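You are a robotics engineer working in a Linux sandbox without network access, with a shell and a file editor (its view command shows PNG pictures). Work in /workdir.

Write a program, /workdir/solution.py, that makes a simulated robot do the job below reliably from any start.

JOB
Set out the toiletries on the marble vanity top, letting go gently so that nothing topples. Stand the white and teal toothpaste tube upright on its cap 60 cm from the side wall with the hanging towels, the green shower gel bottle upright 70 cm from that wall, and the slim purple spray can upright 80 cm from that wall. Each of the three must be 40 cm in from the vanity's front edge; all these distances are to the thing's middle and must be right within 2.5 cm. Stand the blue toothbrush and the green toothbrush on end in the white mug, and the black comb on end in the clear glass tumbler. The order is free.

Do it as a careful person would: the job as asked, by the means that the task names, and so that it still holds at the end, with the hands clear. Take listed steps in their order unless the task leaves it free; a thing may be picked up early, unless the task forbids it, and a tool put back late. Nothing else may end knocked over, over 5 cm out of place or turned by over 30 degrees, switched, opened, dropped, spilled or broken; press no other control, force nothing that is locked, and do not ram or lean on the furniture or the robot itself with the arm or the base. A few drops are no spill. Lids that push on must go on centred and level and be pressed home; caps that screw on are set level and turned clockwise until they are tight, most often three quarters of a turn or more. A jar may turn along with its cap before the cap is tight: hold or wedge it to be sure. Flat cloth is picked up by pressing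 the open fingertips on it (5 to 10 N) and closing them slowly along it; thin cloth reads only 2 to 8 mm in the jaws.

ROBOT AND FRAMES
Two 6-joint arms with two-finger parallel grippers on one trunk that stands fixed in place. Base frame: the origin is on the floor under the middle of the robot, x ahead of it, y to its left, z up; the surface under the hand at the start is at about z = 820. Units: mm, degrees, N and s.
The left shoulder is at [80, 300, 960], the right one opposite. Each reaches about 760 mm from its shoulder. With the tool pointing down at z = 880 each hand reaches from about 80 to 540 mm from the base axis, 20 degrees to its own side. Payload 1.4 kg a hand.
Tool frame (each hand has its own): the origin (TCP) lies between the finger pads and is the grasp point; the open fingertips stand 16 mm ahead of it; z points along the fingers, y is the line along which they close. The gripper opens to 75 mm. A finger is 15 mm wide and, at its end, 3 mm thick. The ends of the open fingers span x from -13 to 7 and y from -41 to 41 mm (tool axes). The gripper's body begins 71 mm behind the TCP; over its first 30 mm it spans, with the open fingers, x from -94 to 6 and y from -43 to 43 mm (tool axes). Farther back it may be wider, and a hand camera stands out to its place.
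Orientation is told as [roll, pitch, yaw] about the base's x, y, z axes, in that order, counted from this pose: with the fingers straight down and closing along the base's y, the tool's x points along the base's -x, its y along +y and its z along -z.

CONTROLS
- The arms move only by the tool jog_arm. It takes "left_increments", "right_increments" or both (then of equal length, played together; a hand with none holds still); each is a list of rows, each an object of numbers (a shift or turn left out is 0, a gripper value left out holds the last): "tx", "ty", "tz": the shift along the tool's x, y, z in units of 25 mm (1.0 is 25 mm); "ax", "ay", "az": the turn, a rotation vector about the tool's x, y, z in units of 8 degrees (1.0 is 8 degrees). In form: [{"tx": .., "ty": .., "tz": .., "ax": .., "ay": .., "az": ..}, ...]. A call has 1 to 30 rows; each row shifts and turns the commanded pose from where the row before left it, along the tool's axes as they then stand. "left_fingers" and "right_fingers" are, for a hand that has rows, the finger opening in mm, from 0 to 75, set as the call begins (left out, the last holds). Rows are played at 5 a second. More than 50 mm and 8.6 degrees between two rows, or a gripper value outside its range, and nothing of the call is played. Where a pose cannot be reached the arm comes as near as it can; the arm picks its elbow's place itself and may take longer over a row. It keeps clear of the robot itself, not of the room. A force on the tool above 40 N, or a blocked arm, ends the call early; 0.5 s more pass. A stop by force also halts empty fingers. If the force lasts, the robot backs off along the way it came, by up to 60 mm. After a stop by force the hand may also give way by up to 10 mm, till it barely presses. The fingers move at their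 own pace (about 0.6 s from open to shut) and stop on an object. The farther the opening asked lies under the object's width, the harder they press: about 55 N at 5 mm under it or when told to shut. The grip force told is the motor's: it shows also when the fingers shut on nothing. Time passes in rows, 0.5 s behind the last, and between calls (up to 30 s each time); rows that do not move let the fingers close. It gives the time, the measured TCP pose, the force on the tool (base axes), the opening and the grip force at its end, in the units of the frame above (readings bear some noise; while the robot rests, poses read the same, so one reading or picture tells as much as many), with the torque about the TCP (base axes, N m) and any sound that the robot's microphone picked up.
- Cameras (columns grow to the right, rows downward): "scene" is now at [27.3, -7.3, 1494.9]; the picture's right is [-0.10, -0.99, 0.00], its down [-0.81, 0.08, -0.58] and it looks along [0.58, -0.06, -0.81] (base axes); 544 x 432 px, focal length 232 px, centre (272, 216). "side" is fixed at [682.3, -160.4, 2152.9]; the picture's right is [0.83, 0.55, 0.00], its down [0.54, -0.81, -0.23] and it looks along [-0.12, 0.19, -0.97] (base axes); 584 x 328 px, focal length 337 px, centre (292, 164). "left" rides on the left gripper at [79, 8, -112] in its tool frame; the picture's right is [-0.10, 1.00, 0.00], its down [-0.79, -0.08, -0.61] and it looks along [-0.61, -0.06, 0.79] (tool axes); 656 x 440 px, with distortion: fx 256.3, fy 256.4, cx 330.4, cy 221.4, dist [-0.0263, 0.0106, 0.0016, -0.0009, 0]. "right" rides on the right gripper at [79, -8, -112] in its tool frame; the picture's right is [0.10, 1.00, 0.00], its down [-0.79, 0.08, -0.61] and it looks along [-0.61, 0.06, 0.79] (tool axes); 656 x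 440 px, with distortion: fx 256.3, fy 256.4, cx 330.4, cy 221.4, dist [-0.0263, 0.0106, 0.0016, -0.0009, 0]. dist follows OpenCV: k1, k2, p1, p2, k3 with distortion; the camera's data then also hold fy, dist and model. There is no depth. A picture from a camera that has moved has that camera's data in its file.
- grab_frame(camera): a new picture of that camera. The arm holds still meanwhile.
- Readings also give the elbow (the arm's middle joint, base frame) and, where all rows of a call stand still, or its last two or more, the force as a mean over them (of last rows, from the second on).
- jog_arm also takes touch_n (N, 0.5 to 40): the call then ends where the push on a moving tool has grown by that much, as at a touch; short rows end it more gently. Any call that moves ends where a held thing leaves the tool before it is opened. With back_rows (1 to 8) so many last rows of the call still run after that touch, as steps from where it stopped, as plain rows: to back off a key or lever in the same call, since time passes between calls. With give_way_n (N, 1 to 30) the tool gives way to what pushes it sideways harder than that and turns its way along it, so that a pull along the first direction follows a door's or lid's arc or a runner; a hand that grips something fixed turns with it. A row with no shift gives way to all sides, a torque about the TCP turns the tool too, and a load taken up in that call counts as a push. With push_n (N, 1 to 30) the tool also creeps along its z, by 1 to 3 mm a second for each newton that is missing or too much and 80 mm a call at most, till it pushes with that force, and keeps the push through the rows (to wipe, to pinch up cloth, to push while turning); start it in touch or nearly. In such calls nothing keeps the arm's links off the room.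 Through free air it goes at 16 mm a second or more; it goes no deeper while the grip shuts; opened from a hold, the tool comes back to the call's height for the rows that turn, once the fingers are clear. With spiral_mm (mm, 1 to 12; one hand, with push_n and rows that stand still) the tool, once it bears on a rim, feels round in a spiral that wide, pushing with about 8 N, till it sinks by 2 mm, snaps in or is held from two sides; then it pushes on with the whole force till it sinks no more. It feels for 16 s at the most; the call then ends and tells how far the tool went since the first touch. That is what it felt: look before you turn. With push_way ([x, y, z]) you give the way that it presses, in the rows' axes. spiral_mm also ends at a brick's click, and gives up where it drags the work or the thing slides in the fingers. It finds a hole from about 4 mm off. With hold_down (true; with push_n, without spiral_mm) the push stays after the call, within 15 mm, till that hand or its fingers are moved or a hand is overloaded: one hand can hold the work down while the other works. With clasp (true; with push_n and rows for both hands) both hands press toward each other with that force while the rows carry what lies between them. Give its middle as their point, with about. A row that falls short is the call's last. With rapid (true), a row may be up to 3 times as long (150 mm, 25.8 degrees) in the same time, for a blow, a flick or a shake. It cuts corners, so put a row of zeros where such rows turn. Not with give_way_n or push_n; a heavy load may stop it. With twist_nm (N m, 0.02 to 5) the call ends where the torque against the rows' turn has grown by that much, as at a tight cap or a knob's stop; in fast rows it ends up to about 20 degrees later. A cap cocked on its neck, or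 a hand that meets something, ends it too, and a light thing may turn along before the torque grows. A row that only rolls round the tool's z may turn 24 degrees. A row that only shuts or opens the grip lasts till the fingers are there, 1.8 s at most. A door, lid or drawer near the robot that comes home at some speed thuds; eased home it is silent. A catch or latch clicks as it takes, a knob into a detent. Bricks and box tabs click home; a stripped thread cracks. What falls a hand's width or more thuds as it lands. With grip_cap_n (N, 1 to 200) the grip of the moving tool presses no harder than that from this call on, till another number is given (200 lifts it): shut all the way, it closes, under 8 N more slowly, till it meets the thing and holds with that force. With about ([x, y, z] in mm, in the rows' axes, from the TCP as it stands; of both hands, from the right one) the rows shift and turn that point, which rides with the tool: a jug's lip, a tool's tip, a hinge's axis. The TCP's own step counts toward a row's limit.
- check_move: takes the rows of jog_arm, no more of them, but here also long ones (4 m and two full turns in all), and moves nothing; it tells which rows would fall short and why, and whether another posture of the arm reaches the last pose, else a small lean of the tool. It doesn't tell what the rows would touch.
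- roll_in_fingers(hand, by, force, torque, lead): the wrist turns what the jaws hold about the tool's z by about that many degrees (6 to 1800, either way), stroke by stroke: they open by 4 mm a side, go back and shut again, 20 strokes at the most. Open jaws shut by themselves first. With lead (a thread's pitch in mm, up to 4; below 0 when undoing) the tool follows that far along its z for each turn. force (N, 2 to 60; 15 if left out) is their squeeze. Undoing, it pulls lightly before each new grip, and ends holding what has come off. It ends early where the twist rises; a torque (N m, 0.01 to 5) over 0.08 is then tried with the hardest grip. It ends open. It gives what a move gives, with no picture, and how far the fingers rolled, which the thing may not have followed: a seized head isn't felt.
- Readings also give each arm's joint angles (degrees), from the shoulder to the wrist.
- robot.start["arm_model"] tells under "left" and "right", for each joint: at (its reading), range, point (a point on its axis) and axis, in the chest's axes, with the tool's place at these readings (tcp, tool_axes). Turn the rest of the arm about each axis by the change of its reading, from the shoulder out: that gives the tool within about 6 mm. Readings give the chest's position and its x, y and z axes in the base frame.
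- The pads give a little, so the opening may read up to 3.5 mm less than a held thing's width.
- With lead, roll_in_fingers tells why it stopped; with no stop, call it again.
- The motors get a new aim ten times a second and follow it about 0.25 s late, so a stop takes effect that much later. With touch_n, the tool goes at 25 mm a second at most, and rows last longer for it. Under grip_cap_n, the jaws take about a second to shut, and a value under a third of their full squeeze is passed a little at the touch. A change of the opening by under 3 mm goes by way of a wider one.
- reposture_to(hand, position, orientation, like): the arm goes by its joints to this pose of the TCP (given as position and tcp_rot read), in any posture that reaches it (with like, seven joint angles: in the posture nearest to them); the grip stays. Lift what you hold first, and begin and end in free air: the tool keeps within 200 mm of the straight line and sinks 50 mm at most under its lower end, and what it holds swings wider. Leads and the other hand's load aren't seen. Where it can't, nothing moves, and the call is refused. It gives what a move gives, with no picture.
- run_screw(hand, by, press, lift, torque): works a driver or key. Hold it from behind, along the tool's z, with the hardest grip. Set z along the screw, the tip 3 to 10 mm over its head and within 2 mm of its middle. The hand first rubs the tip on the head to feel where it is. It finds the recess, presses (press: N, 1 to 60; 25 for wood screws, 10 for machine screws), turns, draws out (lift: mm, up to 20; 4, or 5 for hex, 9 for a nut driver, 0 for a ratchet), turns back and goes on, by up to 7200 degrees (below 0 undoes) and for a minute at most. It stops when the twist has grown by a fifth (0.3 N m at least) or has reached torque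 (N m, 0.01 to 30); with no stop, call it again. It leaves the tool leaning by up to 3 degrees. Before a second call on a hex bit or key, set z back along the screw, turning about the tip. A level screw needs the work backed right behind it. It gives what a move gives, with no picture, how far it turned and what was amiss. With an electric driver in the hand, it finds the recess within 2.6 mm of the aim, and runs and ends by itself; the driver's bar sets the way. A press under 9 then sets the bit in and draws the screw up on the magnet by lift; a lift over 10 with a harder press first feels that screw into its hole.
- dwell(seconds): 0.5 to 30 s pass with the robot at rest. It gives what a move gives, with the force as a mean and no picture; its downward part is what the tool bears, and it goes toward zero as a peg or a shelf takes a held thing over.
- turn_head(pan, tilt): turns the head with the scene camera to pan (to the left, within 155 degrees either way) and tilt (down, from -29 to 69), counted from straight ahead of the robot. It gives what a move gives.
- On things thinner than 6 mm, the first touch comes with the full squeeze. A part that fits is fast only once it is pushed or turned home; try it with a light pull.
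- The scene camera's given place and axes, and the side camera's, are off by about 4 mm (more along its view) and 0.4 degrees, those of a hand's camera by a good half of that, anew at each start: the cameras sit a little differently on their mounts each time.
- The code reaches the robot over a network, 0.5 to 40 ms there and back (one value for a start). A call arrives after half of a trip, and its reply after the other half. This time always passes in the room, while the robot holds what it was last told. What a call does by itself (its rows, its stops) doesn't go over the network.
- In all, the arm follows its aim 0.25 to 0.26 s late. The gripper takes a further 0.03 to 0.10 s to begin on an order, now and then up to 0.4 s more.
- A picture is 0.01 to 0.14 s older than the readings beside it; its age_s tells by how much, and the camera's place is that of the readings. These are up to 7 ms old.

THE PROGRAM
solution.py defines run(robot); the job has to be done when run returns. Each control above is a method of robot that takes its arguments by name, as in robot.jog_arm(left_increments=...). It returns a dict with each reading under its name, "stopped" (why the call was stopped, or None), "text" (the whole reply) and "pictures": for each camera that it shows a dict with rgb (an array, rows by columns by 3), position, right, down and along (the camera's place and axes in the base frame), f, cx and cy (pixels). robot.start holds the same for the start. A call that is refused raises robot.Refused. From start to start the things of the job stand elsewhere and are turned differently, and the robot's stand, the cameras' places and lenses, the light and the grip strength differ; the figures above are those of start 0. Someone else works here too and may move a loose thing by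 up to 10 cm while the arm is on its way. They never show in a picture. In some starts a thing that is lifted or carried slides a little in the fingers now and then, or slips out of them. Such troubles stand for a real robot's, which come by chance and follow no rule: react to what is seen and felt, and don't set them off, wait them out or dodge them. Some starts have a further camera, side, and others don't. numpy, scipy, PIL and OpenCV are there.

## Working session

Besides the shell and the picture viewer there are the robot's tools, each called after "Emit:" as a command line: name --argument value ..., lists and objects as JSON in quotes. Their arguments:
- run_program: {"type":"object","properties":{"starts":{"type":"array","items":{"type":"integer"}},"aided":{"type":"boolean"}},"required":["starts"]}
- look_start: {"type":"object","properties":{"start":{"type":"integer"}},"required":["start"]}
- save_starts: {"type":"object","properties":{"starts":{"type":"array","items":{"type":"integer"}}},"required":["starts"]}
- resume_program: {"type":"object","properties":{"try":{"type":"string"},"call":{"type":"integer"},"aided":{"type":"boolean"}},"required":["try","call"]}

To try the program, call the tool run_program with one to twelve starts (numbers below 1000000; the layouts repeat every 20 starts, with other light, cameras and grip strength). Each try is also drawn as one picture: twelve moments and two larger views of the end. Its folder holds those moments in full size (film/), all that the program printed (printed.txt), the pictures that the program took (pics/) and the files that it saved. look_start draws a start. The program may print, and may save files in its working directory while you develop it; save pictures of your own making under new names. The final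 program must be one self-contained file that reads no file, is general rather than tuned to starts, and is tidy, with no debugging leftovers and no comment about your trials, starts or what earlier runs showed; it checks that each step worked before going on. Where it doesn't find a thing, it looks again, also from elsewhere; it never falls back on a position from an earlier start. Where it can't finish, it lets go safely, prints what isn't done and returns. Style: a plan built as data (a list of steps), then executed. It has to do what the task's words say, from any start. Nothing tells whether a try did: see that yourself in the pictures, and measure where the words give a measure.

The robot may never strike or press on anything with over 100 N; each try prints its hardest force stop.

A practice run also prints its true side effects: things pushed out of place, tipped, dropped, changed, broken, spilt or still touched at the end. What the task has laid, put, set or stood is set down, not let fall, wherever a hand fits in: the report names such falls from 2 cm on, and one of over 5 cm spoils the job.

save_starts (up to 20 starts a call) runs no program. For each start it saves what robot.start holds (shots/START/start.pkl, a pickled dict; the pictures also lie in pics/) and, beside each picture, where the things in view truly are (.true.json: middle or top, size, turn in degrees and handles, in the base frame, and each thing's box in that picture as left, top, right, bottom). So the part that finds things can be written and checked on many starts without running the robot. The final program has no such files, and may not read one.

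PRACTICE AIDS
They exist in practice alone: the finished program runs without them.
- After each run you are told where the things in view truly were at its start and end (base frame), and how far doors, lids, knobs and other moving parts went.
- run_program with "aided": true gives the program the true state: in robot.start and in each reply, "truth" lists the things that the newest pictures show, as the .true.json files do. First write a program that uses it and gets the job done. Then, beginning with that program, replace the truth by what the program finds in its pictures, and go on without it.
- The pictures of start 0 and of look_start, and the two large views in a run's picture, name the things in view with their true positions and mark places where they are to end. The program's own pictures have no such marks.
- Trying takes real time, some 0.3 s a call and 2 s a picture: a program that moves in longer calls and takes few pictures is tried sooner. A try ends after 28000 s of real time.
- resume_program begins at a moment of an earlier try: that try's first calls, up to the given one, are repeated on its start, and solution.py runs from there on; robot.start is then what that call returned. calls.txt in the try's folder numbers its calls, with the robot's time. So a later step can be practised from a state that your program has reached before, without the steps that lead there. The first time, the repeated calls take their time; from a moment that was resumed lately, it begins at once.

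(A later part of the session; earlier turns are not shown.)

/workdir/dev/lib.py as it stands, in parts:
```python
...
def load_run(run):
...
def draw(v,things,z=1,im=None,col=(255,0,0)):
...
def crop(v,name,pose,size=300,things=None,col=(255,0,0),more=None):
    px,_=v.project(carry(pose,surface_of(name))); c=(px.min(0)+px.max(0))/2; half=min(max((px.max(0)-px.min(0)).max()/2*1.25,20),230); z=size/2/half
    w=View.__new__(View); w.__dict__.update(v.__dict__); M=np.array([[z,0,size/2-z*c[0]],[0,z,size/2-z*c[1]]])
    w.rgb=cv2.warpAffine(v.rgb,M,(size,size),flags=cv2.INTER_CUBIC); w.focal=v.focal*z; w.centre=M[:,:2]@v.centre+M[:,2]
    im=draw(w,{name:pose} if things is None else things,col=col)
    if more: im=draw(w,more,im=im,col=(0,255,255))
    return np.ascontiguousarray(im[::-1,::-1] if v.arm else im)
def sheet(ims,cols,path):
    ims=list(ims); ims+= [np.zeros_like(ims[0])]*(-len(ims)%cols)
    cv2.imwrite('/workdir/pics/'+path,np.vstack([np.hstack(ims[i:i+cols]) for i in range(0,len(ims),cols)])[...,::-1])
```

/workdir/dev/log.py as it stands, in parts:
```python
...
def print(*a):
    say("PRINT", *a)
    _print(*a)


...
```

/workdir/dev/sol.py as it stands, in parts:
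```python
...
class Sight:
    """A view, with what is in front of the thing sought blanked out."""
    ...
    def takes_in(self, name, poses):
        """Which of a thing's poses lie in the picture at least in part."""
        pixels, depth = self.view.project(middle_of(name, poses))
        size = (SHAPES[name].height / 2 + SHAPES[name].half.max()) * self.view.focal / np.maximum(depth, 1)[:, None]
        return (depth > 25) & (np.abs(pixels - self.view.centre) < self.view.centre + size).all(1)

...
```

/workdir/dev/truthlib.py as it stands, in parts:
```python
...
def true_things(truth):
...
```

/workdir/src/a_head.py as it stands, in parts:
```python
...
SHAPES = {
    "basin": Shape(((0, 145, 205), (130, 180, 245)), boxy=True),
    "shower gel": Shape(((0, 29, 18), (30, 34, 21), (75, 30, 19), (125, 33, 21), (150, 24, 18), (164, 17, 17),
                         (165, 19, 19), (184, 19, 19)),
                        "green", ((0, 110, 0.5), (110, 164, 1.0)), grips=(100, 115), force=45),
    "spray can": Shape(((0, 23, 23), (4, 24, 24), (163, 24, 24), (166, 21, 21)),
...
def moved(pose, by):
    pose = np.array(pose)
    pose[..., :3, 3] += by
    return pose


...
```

```bash
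cd /workdir; cut -c1-200 runs/008_start20/log.txt | awk 'NR<=32 || /comb|tooth|green|blue|END/ || f{print} /MOVE comb/{f=1}' | head -110; echo; cut -c1-200 runs/008_start41/log.txt
```

```text
  59 #47 room -1,4,-5
  59 #47    all[0] sho 0,0,0 y11 | spr 1,-2,0 | too -1,-1,0 y-2 | mug 0,0,0 | tum 0,3,0 | nai 1,2,0 y8 | com -1,0,0 a0 | gre 0,2,-3 a1 | blu -1,1,-3 a1
  59 #47 MOVE toothpaste tube left 23/37 599,240,932 -18/8 -> 802,354,932 4/8 None
  95 #51    near[1] tooth v1 err -7,-2,0 y-5 q58 s0.8 d5
 104 #56    grasp 17.1 z932
 117 #65    grip[2] tooth v2 err -6,0,-2 y-3 t1/0 was -6,0,-1 y-3
 127 #77    lower True miss 1,0,-3 0,-1,0 lag -1,0,3
 135 #83    near[3] tooth v1 err -11,-4,0 y-4 q65 s0.8 d7
 135 #83 MOVE shower gel left 23/37 739,211,935 10/8 -> 802,253,935 -3/8 None
 144 #88    near[4] showe v1 err 159,28,0 y50 q62 s1.0 d161
 148 #91    near[5] showe v2 err 41,8,0 y6 q55 s1.0 d41
 148 #91 MOVE shower gel left 23/38 780,218,935 6/8 -> 802,253,935 -3/8 None
 154 #96    near[6] showe v1 err 30,4,0 y-2 q75 s0.8 d10
 165 #104    grasp 37.4 z926
 167 #105 PRINT Trouble with the shower gel: the left hand stays 39 mm short of its aim.
 175 #115    grip[7] showe v3 err 24,5,-11 y-10 t0/3 was 24,5,0 y-10 t0/3
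 185 #125    grip[8] showe v3 err 23,6,-10 y-10 t1/3 was 24,6,-10 y-10 t0/3
 192 #133    lower True miss -1,0,25 0,-1,0 lag -4,1,-24
 200 #142    grip[9] showe v3 err 23,6,-13 y-10 t0/2 was 23,6,-11 y-10 t0/2
 212 #157    lower True miss 0,-1,-12 0,-1,0 lag -4,0,-16
 220 #163    near[10] showe v1 err 154,17,0 y38 q64 s1.0 d133
 225 #168    near[11] showe v3 err 3,-1,0 y0 q55 s1.2 d24
 241 #182 MOVE shower gel left 18/31 758,206,935 6/8 -> 802,253,935 -3/8 None
 254 #186    near[12] showe v1 err 9,-2,0 y1 q66 s0.8 d11
 262 #190    grasp 40.9 z935
 264 #191 PRINT Trouble with the shower gel: the left hand stays 38 mm short of its aim.
 272 #201    grip[13] showe v3 err 5,-2,-4 y3 t5/2 was 8,-1,2 y3 t0/2
 280 #209    grip[14] showe v3 err 3,-3,-5 y3 t1/5 was 5,-2,-3 y2 t0/5
 293 #226    lower True miss 0,0,-4 0,-1,0 lag -4,0,-13
 301 #232    near[15] showe v1 err 6,-2,0 y3 q71 s0.8 d14
 316 #246 MOVE shower gel left 18/31 767,207,935 6/8 -> 802,253,935 -3/8 None
 328 #250    near[16] showe v1 err 13,-3,0 y13 q69 s0.8 d15
 526 #419 MOVE comb right 20/33 455,-176,836 -4/90 -> 585,-354,947 -5/14 tumbler
 549 #423    near[27] comb v1 err -4,-2,0 a0 q80 s0.8 d4
 562 #437    lower True miss 0,0,-6 0,0,0 lag 2,0,12
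 565 #438    grasp 39.1 z830
 579 #447    grip[28] comb v2 err -3,-1,-8 a2 was -6,0,-4 a0
 579 #447    near[29] tumbl v1 err 1,7,0 q30 s0.9 d8
 579 #447    cup[30] comb v1 err -5,-11,-129 a9 q0 s0.6
 579 #447    doubtful {'comb': -0.0}
 598 #472    lower True miss 2,0,-9 0,-1,0 lag 3,-1,12
 608 #481    cup[31] comb v2 err -8,-1,2 a4 q56 s1.0
 608 #481 MOVE green toothbrush left 19/31 449,8,836 0/82 -> 590,-79,939 -47/8 mug
 635 #486    near[32] green v1 NONE None
 640 #491    near[33] green v3 NONE None
 640 #491 PRINT Trouble with the green toothbrush: the green toothbrush does not show where it should be.
 656 #505    cup[34] comb v5 err -5,6,6 a10 q48 s4.0
 656 #505    doubtful {'tumbler': 0.23, 'green toothbrush': -0.07}
 697 #535    cup[35] comb v15 err -7,2,2 a4 q44 s7.5
 697 #535    doubtful {'tumbler': 0.19, 'green toothbrush': -0.01}
 697 #535 room -1,4,-5
 697 #535    all[36] tum NONE | gre 0,0,-3 a2
 697 #535 MOVE green toothbrush left 20/32 449,89,836 101/90 -> 586,-78,939 -63/8 mug
 733 #539    near[37] green v1 err -5,0,-3 a1 q80 s0.9 d3
 743 #550    lower True miss 0,0,-4 0,0,0 lag 1,0,14
 746 #551    grasp 9.6 z832
 761 #562    grip[38] green v3 err -3,-8,-2 a11 was -6,1,-2 a14
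 761 #562    near[39] mug v2 err 1,-5,0 q33 s2.0 d3
 761 #562    cup[40] green v2 err 60,-73,77 a118 q26 s1.0
 772 #571    grip[41] green v3 err 0,-6,-2 a14 was 0,-6,-1 a13
 772 #571    near[42] mug v2 err -3,-12,0 q31 s1.5 d11
 772 #571    cup[43] green v2 err -15,-18,-138 a28 q27 s1.0
 780 #579    grip[44] green v3 err -1,-6,0 a14 was 0,-6,-2 a14
 780 #579    near[45] mug v2 err 0,-10,0 q29 s1.4 d3
 780 #579    cup[46] green v2 err 49,-95,80 a74 q28 s0.9
 800 #605    lower True miss 1,-1,-3 0,-1,0 lag 0,-1,12
 812 #616    cup[47] green v3 err 7,-18,-7 a28 q26 s1.4
 812 #616 MOVE blue toothbrush left 15/27 517,72,836 0/77 -> 466,72,836 0/77 None
 840 #620    near[48] blue  v1 err -3,5,-3 a1 q74 s1.0 d5
 848 #629    lower True miss 0,0,0 0,0,0 lag 1,-1,16
 850 #630    grasp 14.4 z833
 859 #638    grip[49] blue  v2 err -4,3,-3 a13 was -3,3,-2 a13
 870 #651    lower True miss 1,0,0 0,0,0 lag 1,0,12
 878 #658    near[50] blue  v1 err -4,1,-3 a11 q74 s1.0 d5
 878 #658 MOVE blue toothbrush left 17/22 470,5,836 0/77 -> 597,-48,939 -20/8 mug
 900 #662    near[51] blue  v1 err -5,-3,-3 a11 q84 s0.9 d4
 910 #673    lower True miss 0,0,0 0,0,0 lag -2,1,4
 912 #674    grasp 9.7 z834
 926 #684    grip[52] blue  v3 err 1,-6,-1 a3 was -4,-3,1 a4
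 926 #684    near[53] mug v2 err 0,-6,0 q36 s1.6 d6
 926 #684    cup[54] green v2 err -16,1,-8 a29 q29 s1.1
 926 #684    cup[55] blue  v2 err -11,-3,-11 a34 q30 s1.0
 948 #711    lower True miss 1,-1,-2 0,-1,0 lag -1,-1,12
 959 #722    cup[56] green v3 err -15,-4,-7 a28 q31 s1.3
 959 #722    cup[57] blue  v3 err 1,-12,-4 a5 q45 s1.2
1004 #736    cup[58] comb v5 err -7,2,2 a4 q46 s4.0
1004 #736    cup[59] green v5 err -1,0,-11 a34 q22 s2.9
1004 #736    cup[60] blue  v5 err 3,1,-3 a5 q52 s2.8
1004 #736    doubtful {'tumbler': 0.23}
1045 #766    cup[61] comb v15 err -7,2,2 a4 q45 s7.6
1045 #766    cup[62] green v15 err 4,-8,-3 a24 q24 s5.7
1045 #766    cup[63] blue  v15 err 6,0,-3 a5 q60 s5.4
1045 #766    doubtful {'tumbler': 0.16}
1045 #766 room -1,4,-5
1045 #766    all[64] tum NONE
1045 #766 PRINT Not done: spray can, shower gel.
1045 #766 END real 1805 s

  59 #47 room 0,7,-11
  59 #47    all[0] sho 2,-5,0 y-14 | spr 0,-2,0 | too 1,-1,0 y3 | mug 1,-2,0 | tum -4,0,0 | nai 9,1,0 y7 | com 0,-4,0 a0 | gre 0,-2,-3 a1 | blu 1,-3,-3 a0
  59 #47 MOVE shower gel left 23/37 677,323,935 -14/8 -> 752,307,935 0/8 None
  94 #51    near[1] showe v1 err 3,0,0 y-26 q68 s0.8 d5
 103 #55    grasp 43.3 z936
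 105 #56 PRINT Trouble with the shower gel: the left hand stays 38 mm short of its aim.
 111 #63    grip[2] showe v2 err 1,-1,-2 y-26 was 3,-1,1 y-25
 123 #78    lower True miss 0,0,-2 0,-1,0 lag -7,0,-17
 131 #84    near[3] showe v1 err 17,2,0 y-44 q67 s0.8 d14
 146 #98    doubtful {'toothpaste tube': 0.13}
 162 #107 PRINT Stopped: the left arm refused to move: row 13 steps farther than a row can; nothing moved.
 162 #107 PRINT Not done: toothpaste tube, spray can, shower gel, comb, green toothbrush, blue toothbrush.
 162 #107 END real 251 s
```

```bash
cd /workdir/dev; cat >> lib.py <<'E'
def show_fits(run,idx,path='a.png',size=300,full=False):
    S,arms,d=load_run(run); ims=[]
    for i in idx:
        f=d['fits'][i]
        for k in f['views'][:3]:
            s=S[k]; T=true_things([t for j in f['views'][::-1] for t in S[j]['truth']][::-1]); n=f['name']; p=f['pose'] if f['pose'] is not None else f['guess']
            if full: im=cv2.resize(np.ascontiguousarray(draw(s['view'],{n:p})[::-1,::-1] if s['arm'] else draw(s['view'],{n:p})),(size*3//2,size))
            else: im=crop(s['view'],n,p,size,more={n:T[n]} if n in T and SHAPES[n].stands else None)
            cv2.putText(im,str(i),(3,14),0,.5,(255,255,0),1); ims.append(im)
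    sheet(ims,1600//ims[0].shape[1],path)
E
python - <<'E'
from lib import *
show_fits('008_start20',[32,33,47],'a.png',350,True)
S,arms,d=load_run('008_start20'); ims=[]
for i in (4,6,12,13,1,2):
    f=d['fits'][i]; s=S[f['views'][0]]; T=true_things(s['truth']); n=f['name']
    ims.append(crop(s['view'],n,T[n],400,things={n:f['pose']},more={n:T[n]}))
S,arms,d=load_run('008_start41')
for i in (1,3):
    f=d['fits'][i]; s=S[f['views'][0]]; T=true_things(s['truth']); n=f['name']
    ims.append(crop(s['view'],n,T[n],400,things={n:f['pose']},more={n:T[n]}))
sheet(ims,4,'b.png')
E
tail -3 ../runs/008_start41/calls.txt | cut -c1-200
```

```text
105 160.4 s jog_arm
106 161.7 s dwell
107 161.7 s grab_frame
```

View /workdir/pics/a.png

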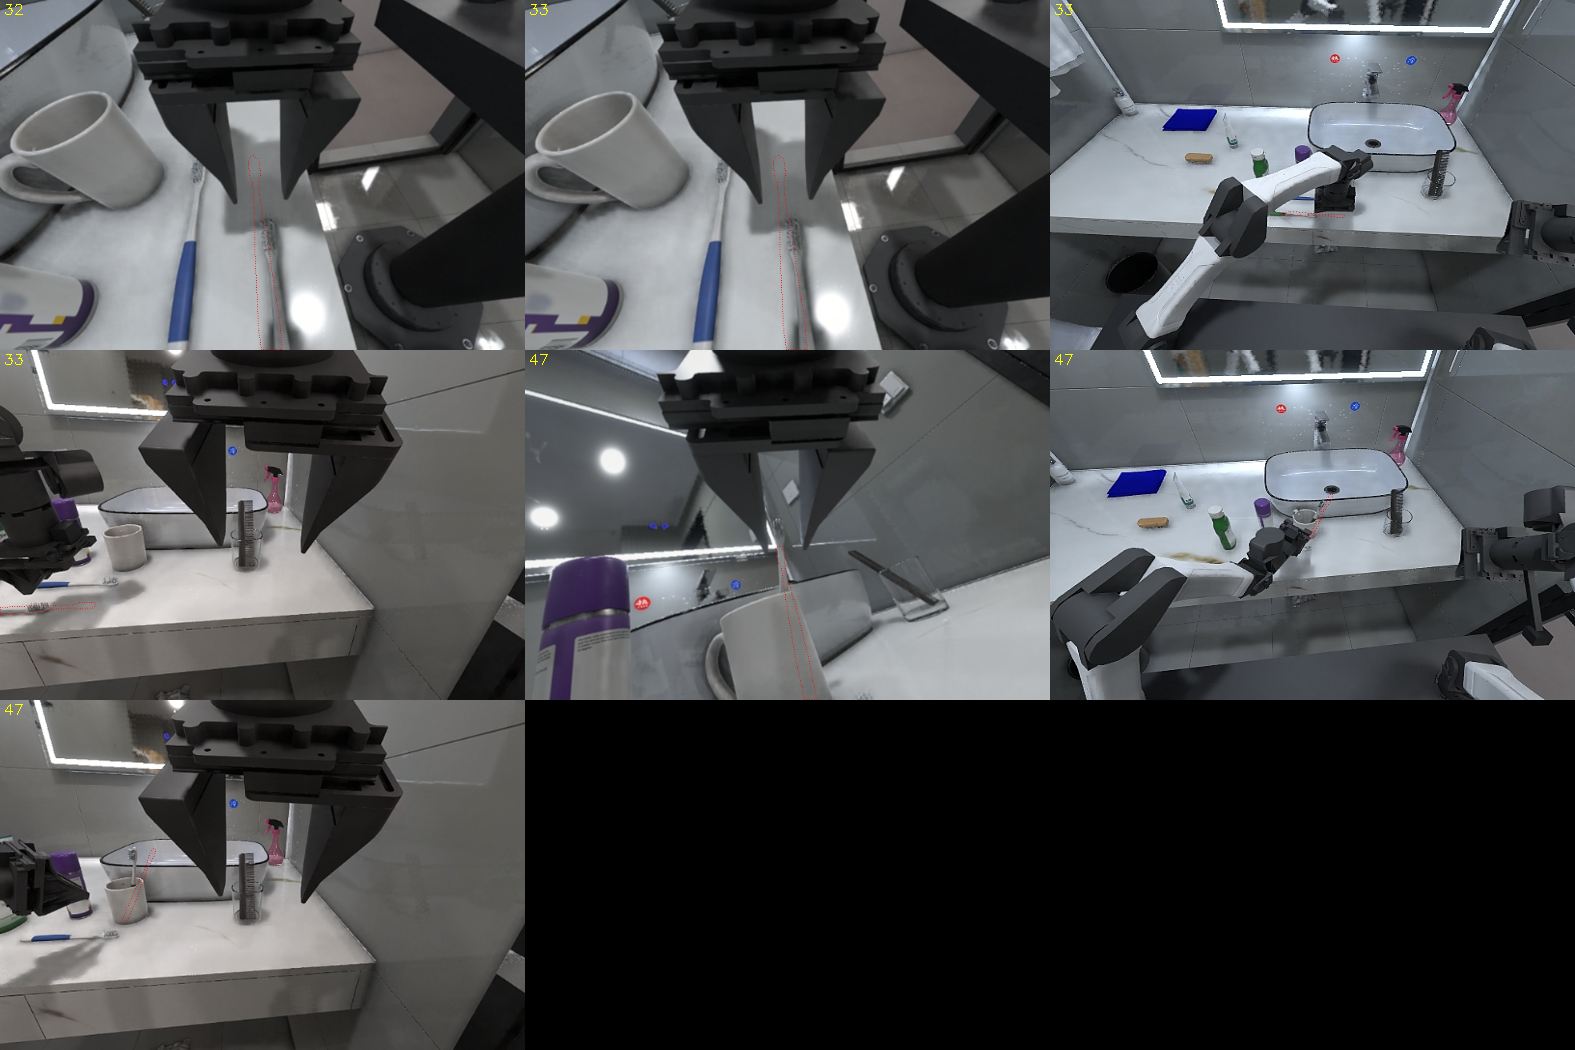

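View /workdir/pics/b.png

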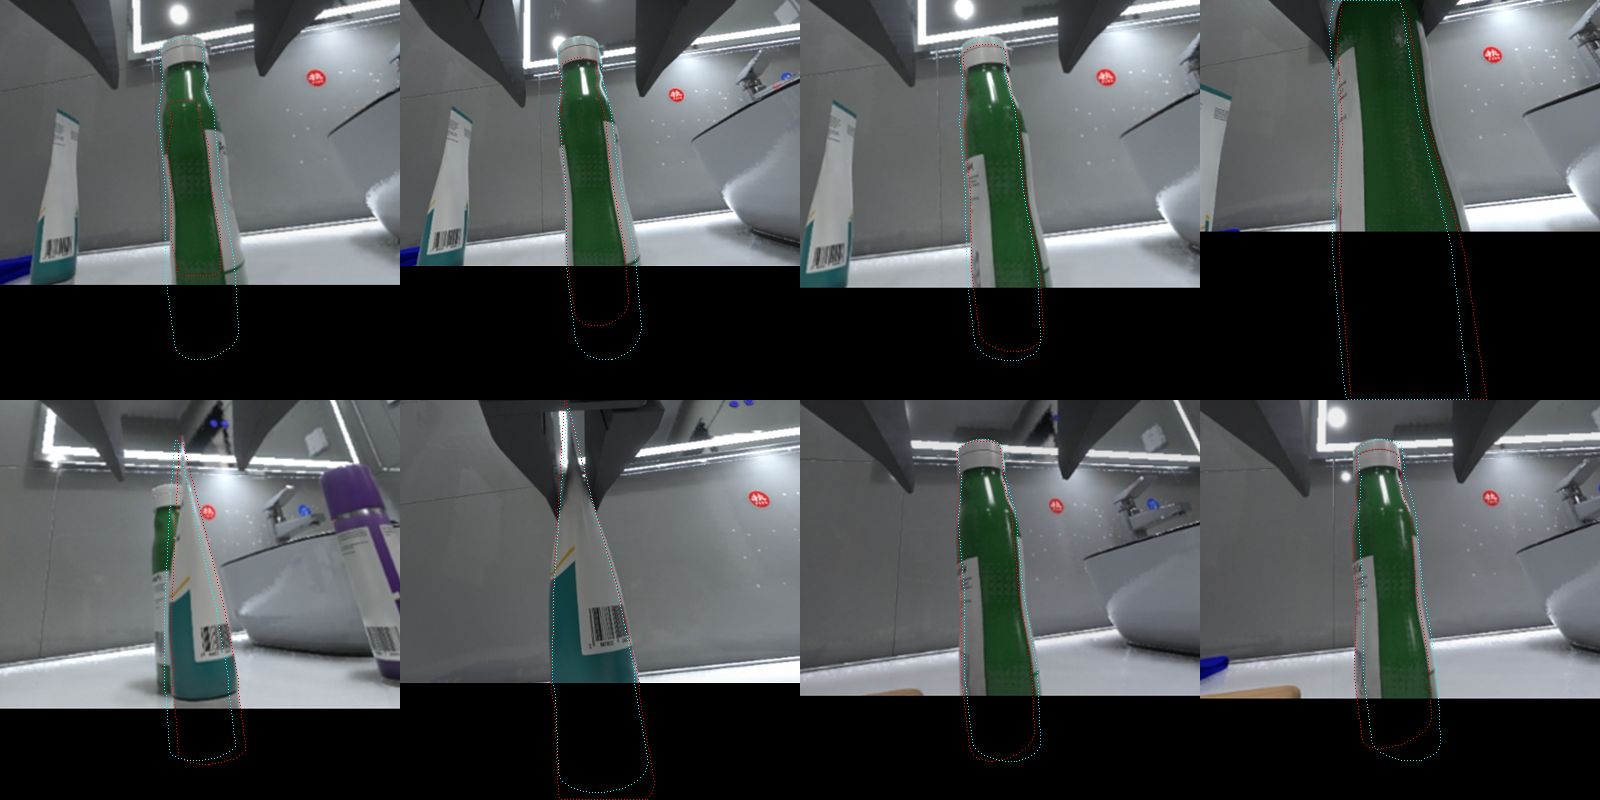

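```bash
cd /workdir/dev; python - <<'E'
from lib import *
S,arms,d=load_run('008_start20'); f=d['fits'][62]; ims=[]
w=d['world']['things']
for k in d['fits'][54]['views']+d['fits'][57]['views']+f['views']:
    v=S[k]['view']; p=moved(w['mug'],(0,0,20))
    if Sight(v,{}).takes_in('mug',p[None])[0]:
        ims.append(crop(v,'blue toothbrush',p,260,things={n:w[n] for n in ('green toothbrush','blue toothbrush')} if len(ims)%3==2 else {}))
sheet(ims[:18],6,'a.png')
print([t for t in S[f['views'][2]]['truth'] if t['name']=='toothbrush'])
E
```

```text
[{'name': 'toothbrush', 'centre': [620.0, -56.0, 908.0], 'size': [190.0, 15.0, 17.0], 'yaw': 8.0, 'tilt': 55, 'foot_top_z': [825.0, 991.0], 'handles': [[601.0, -59.0, 874.0]]}, {'name': 'toothbrush', 'centre': [585.0, -87.0, 919.0], 'size': [190.0, 15.0, 17.0], 'yaw': -122.0, 'tilt': 91, 'foot_top_z': [825.0, 1013.0], 'handles': [[593.0, -81.0, 882.0]]}]
```

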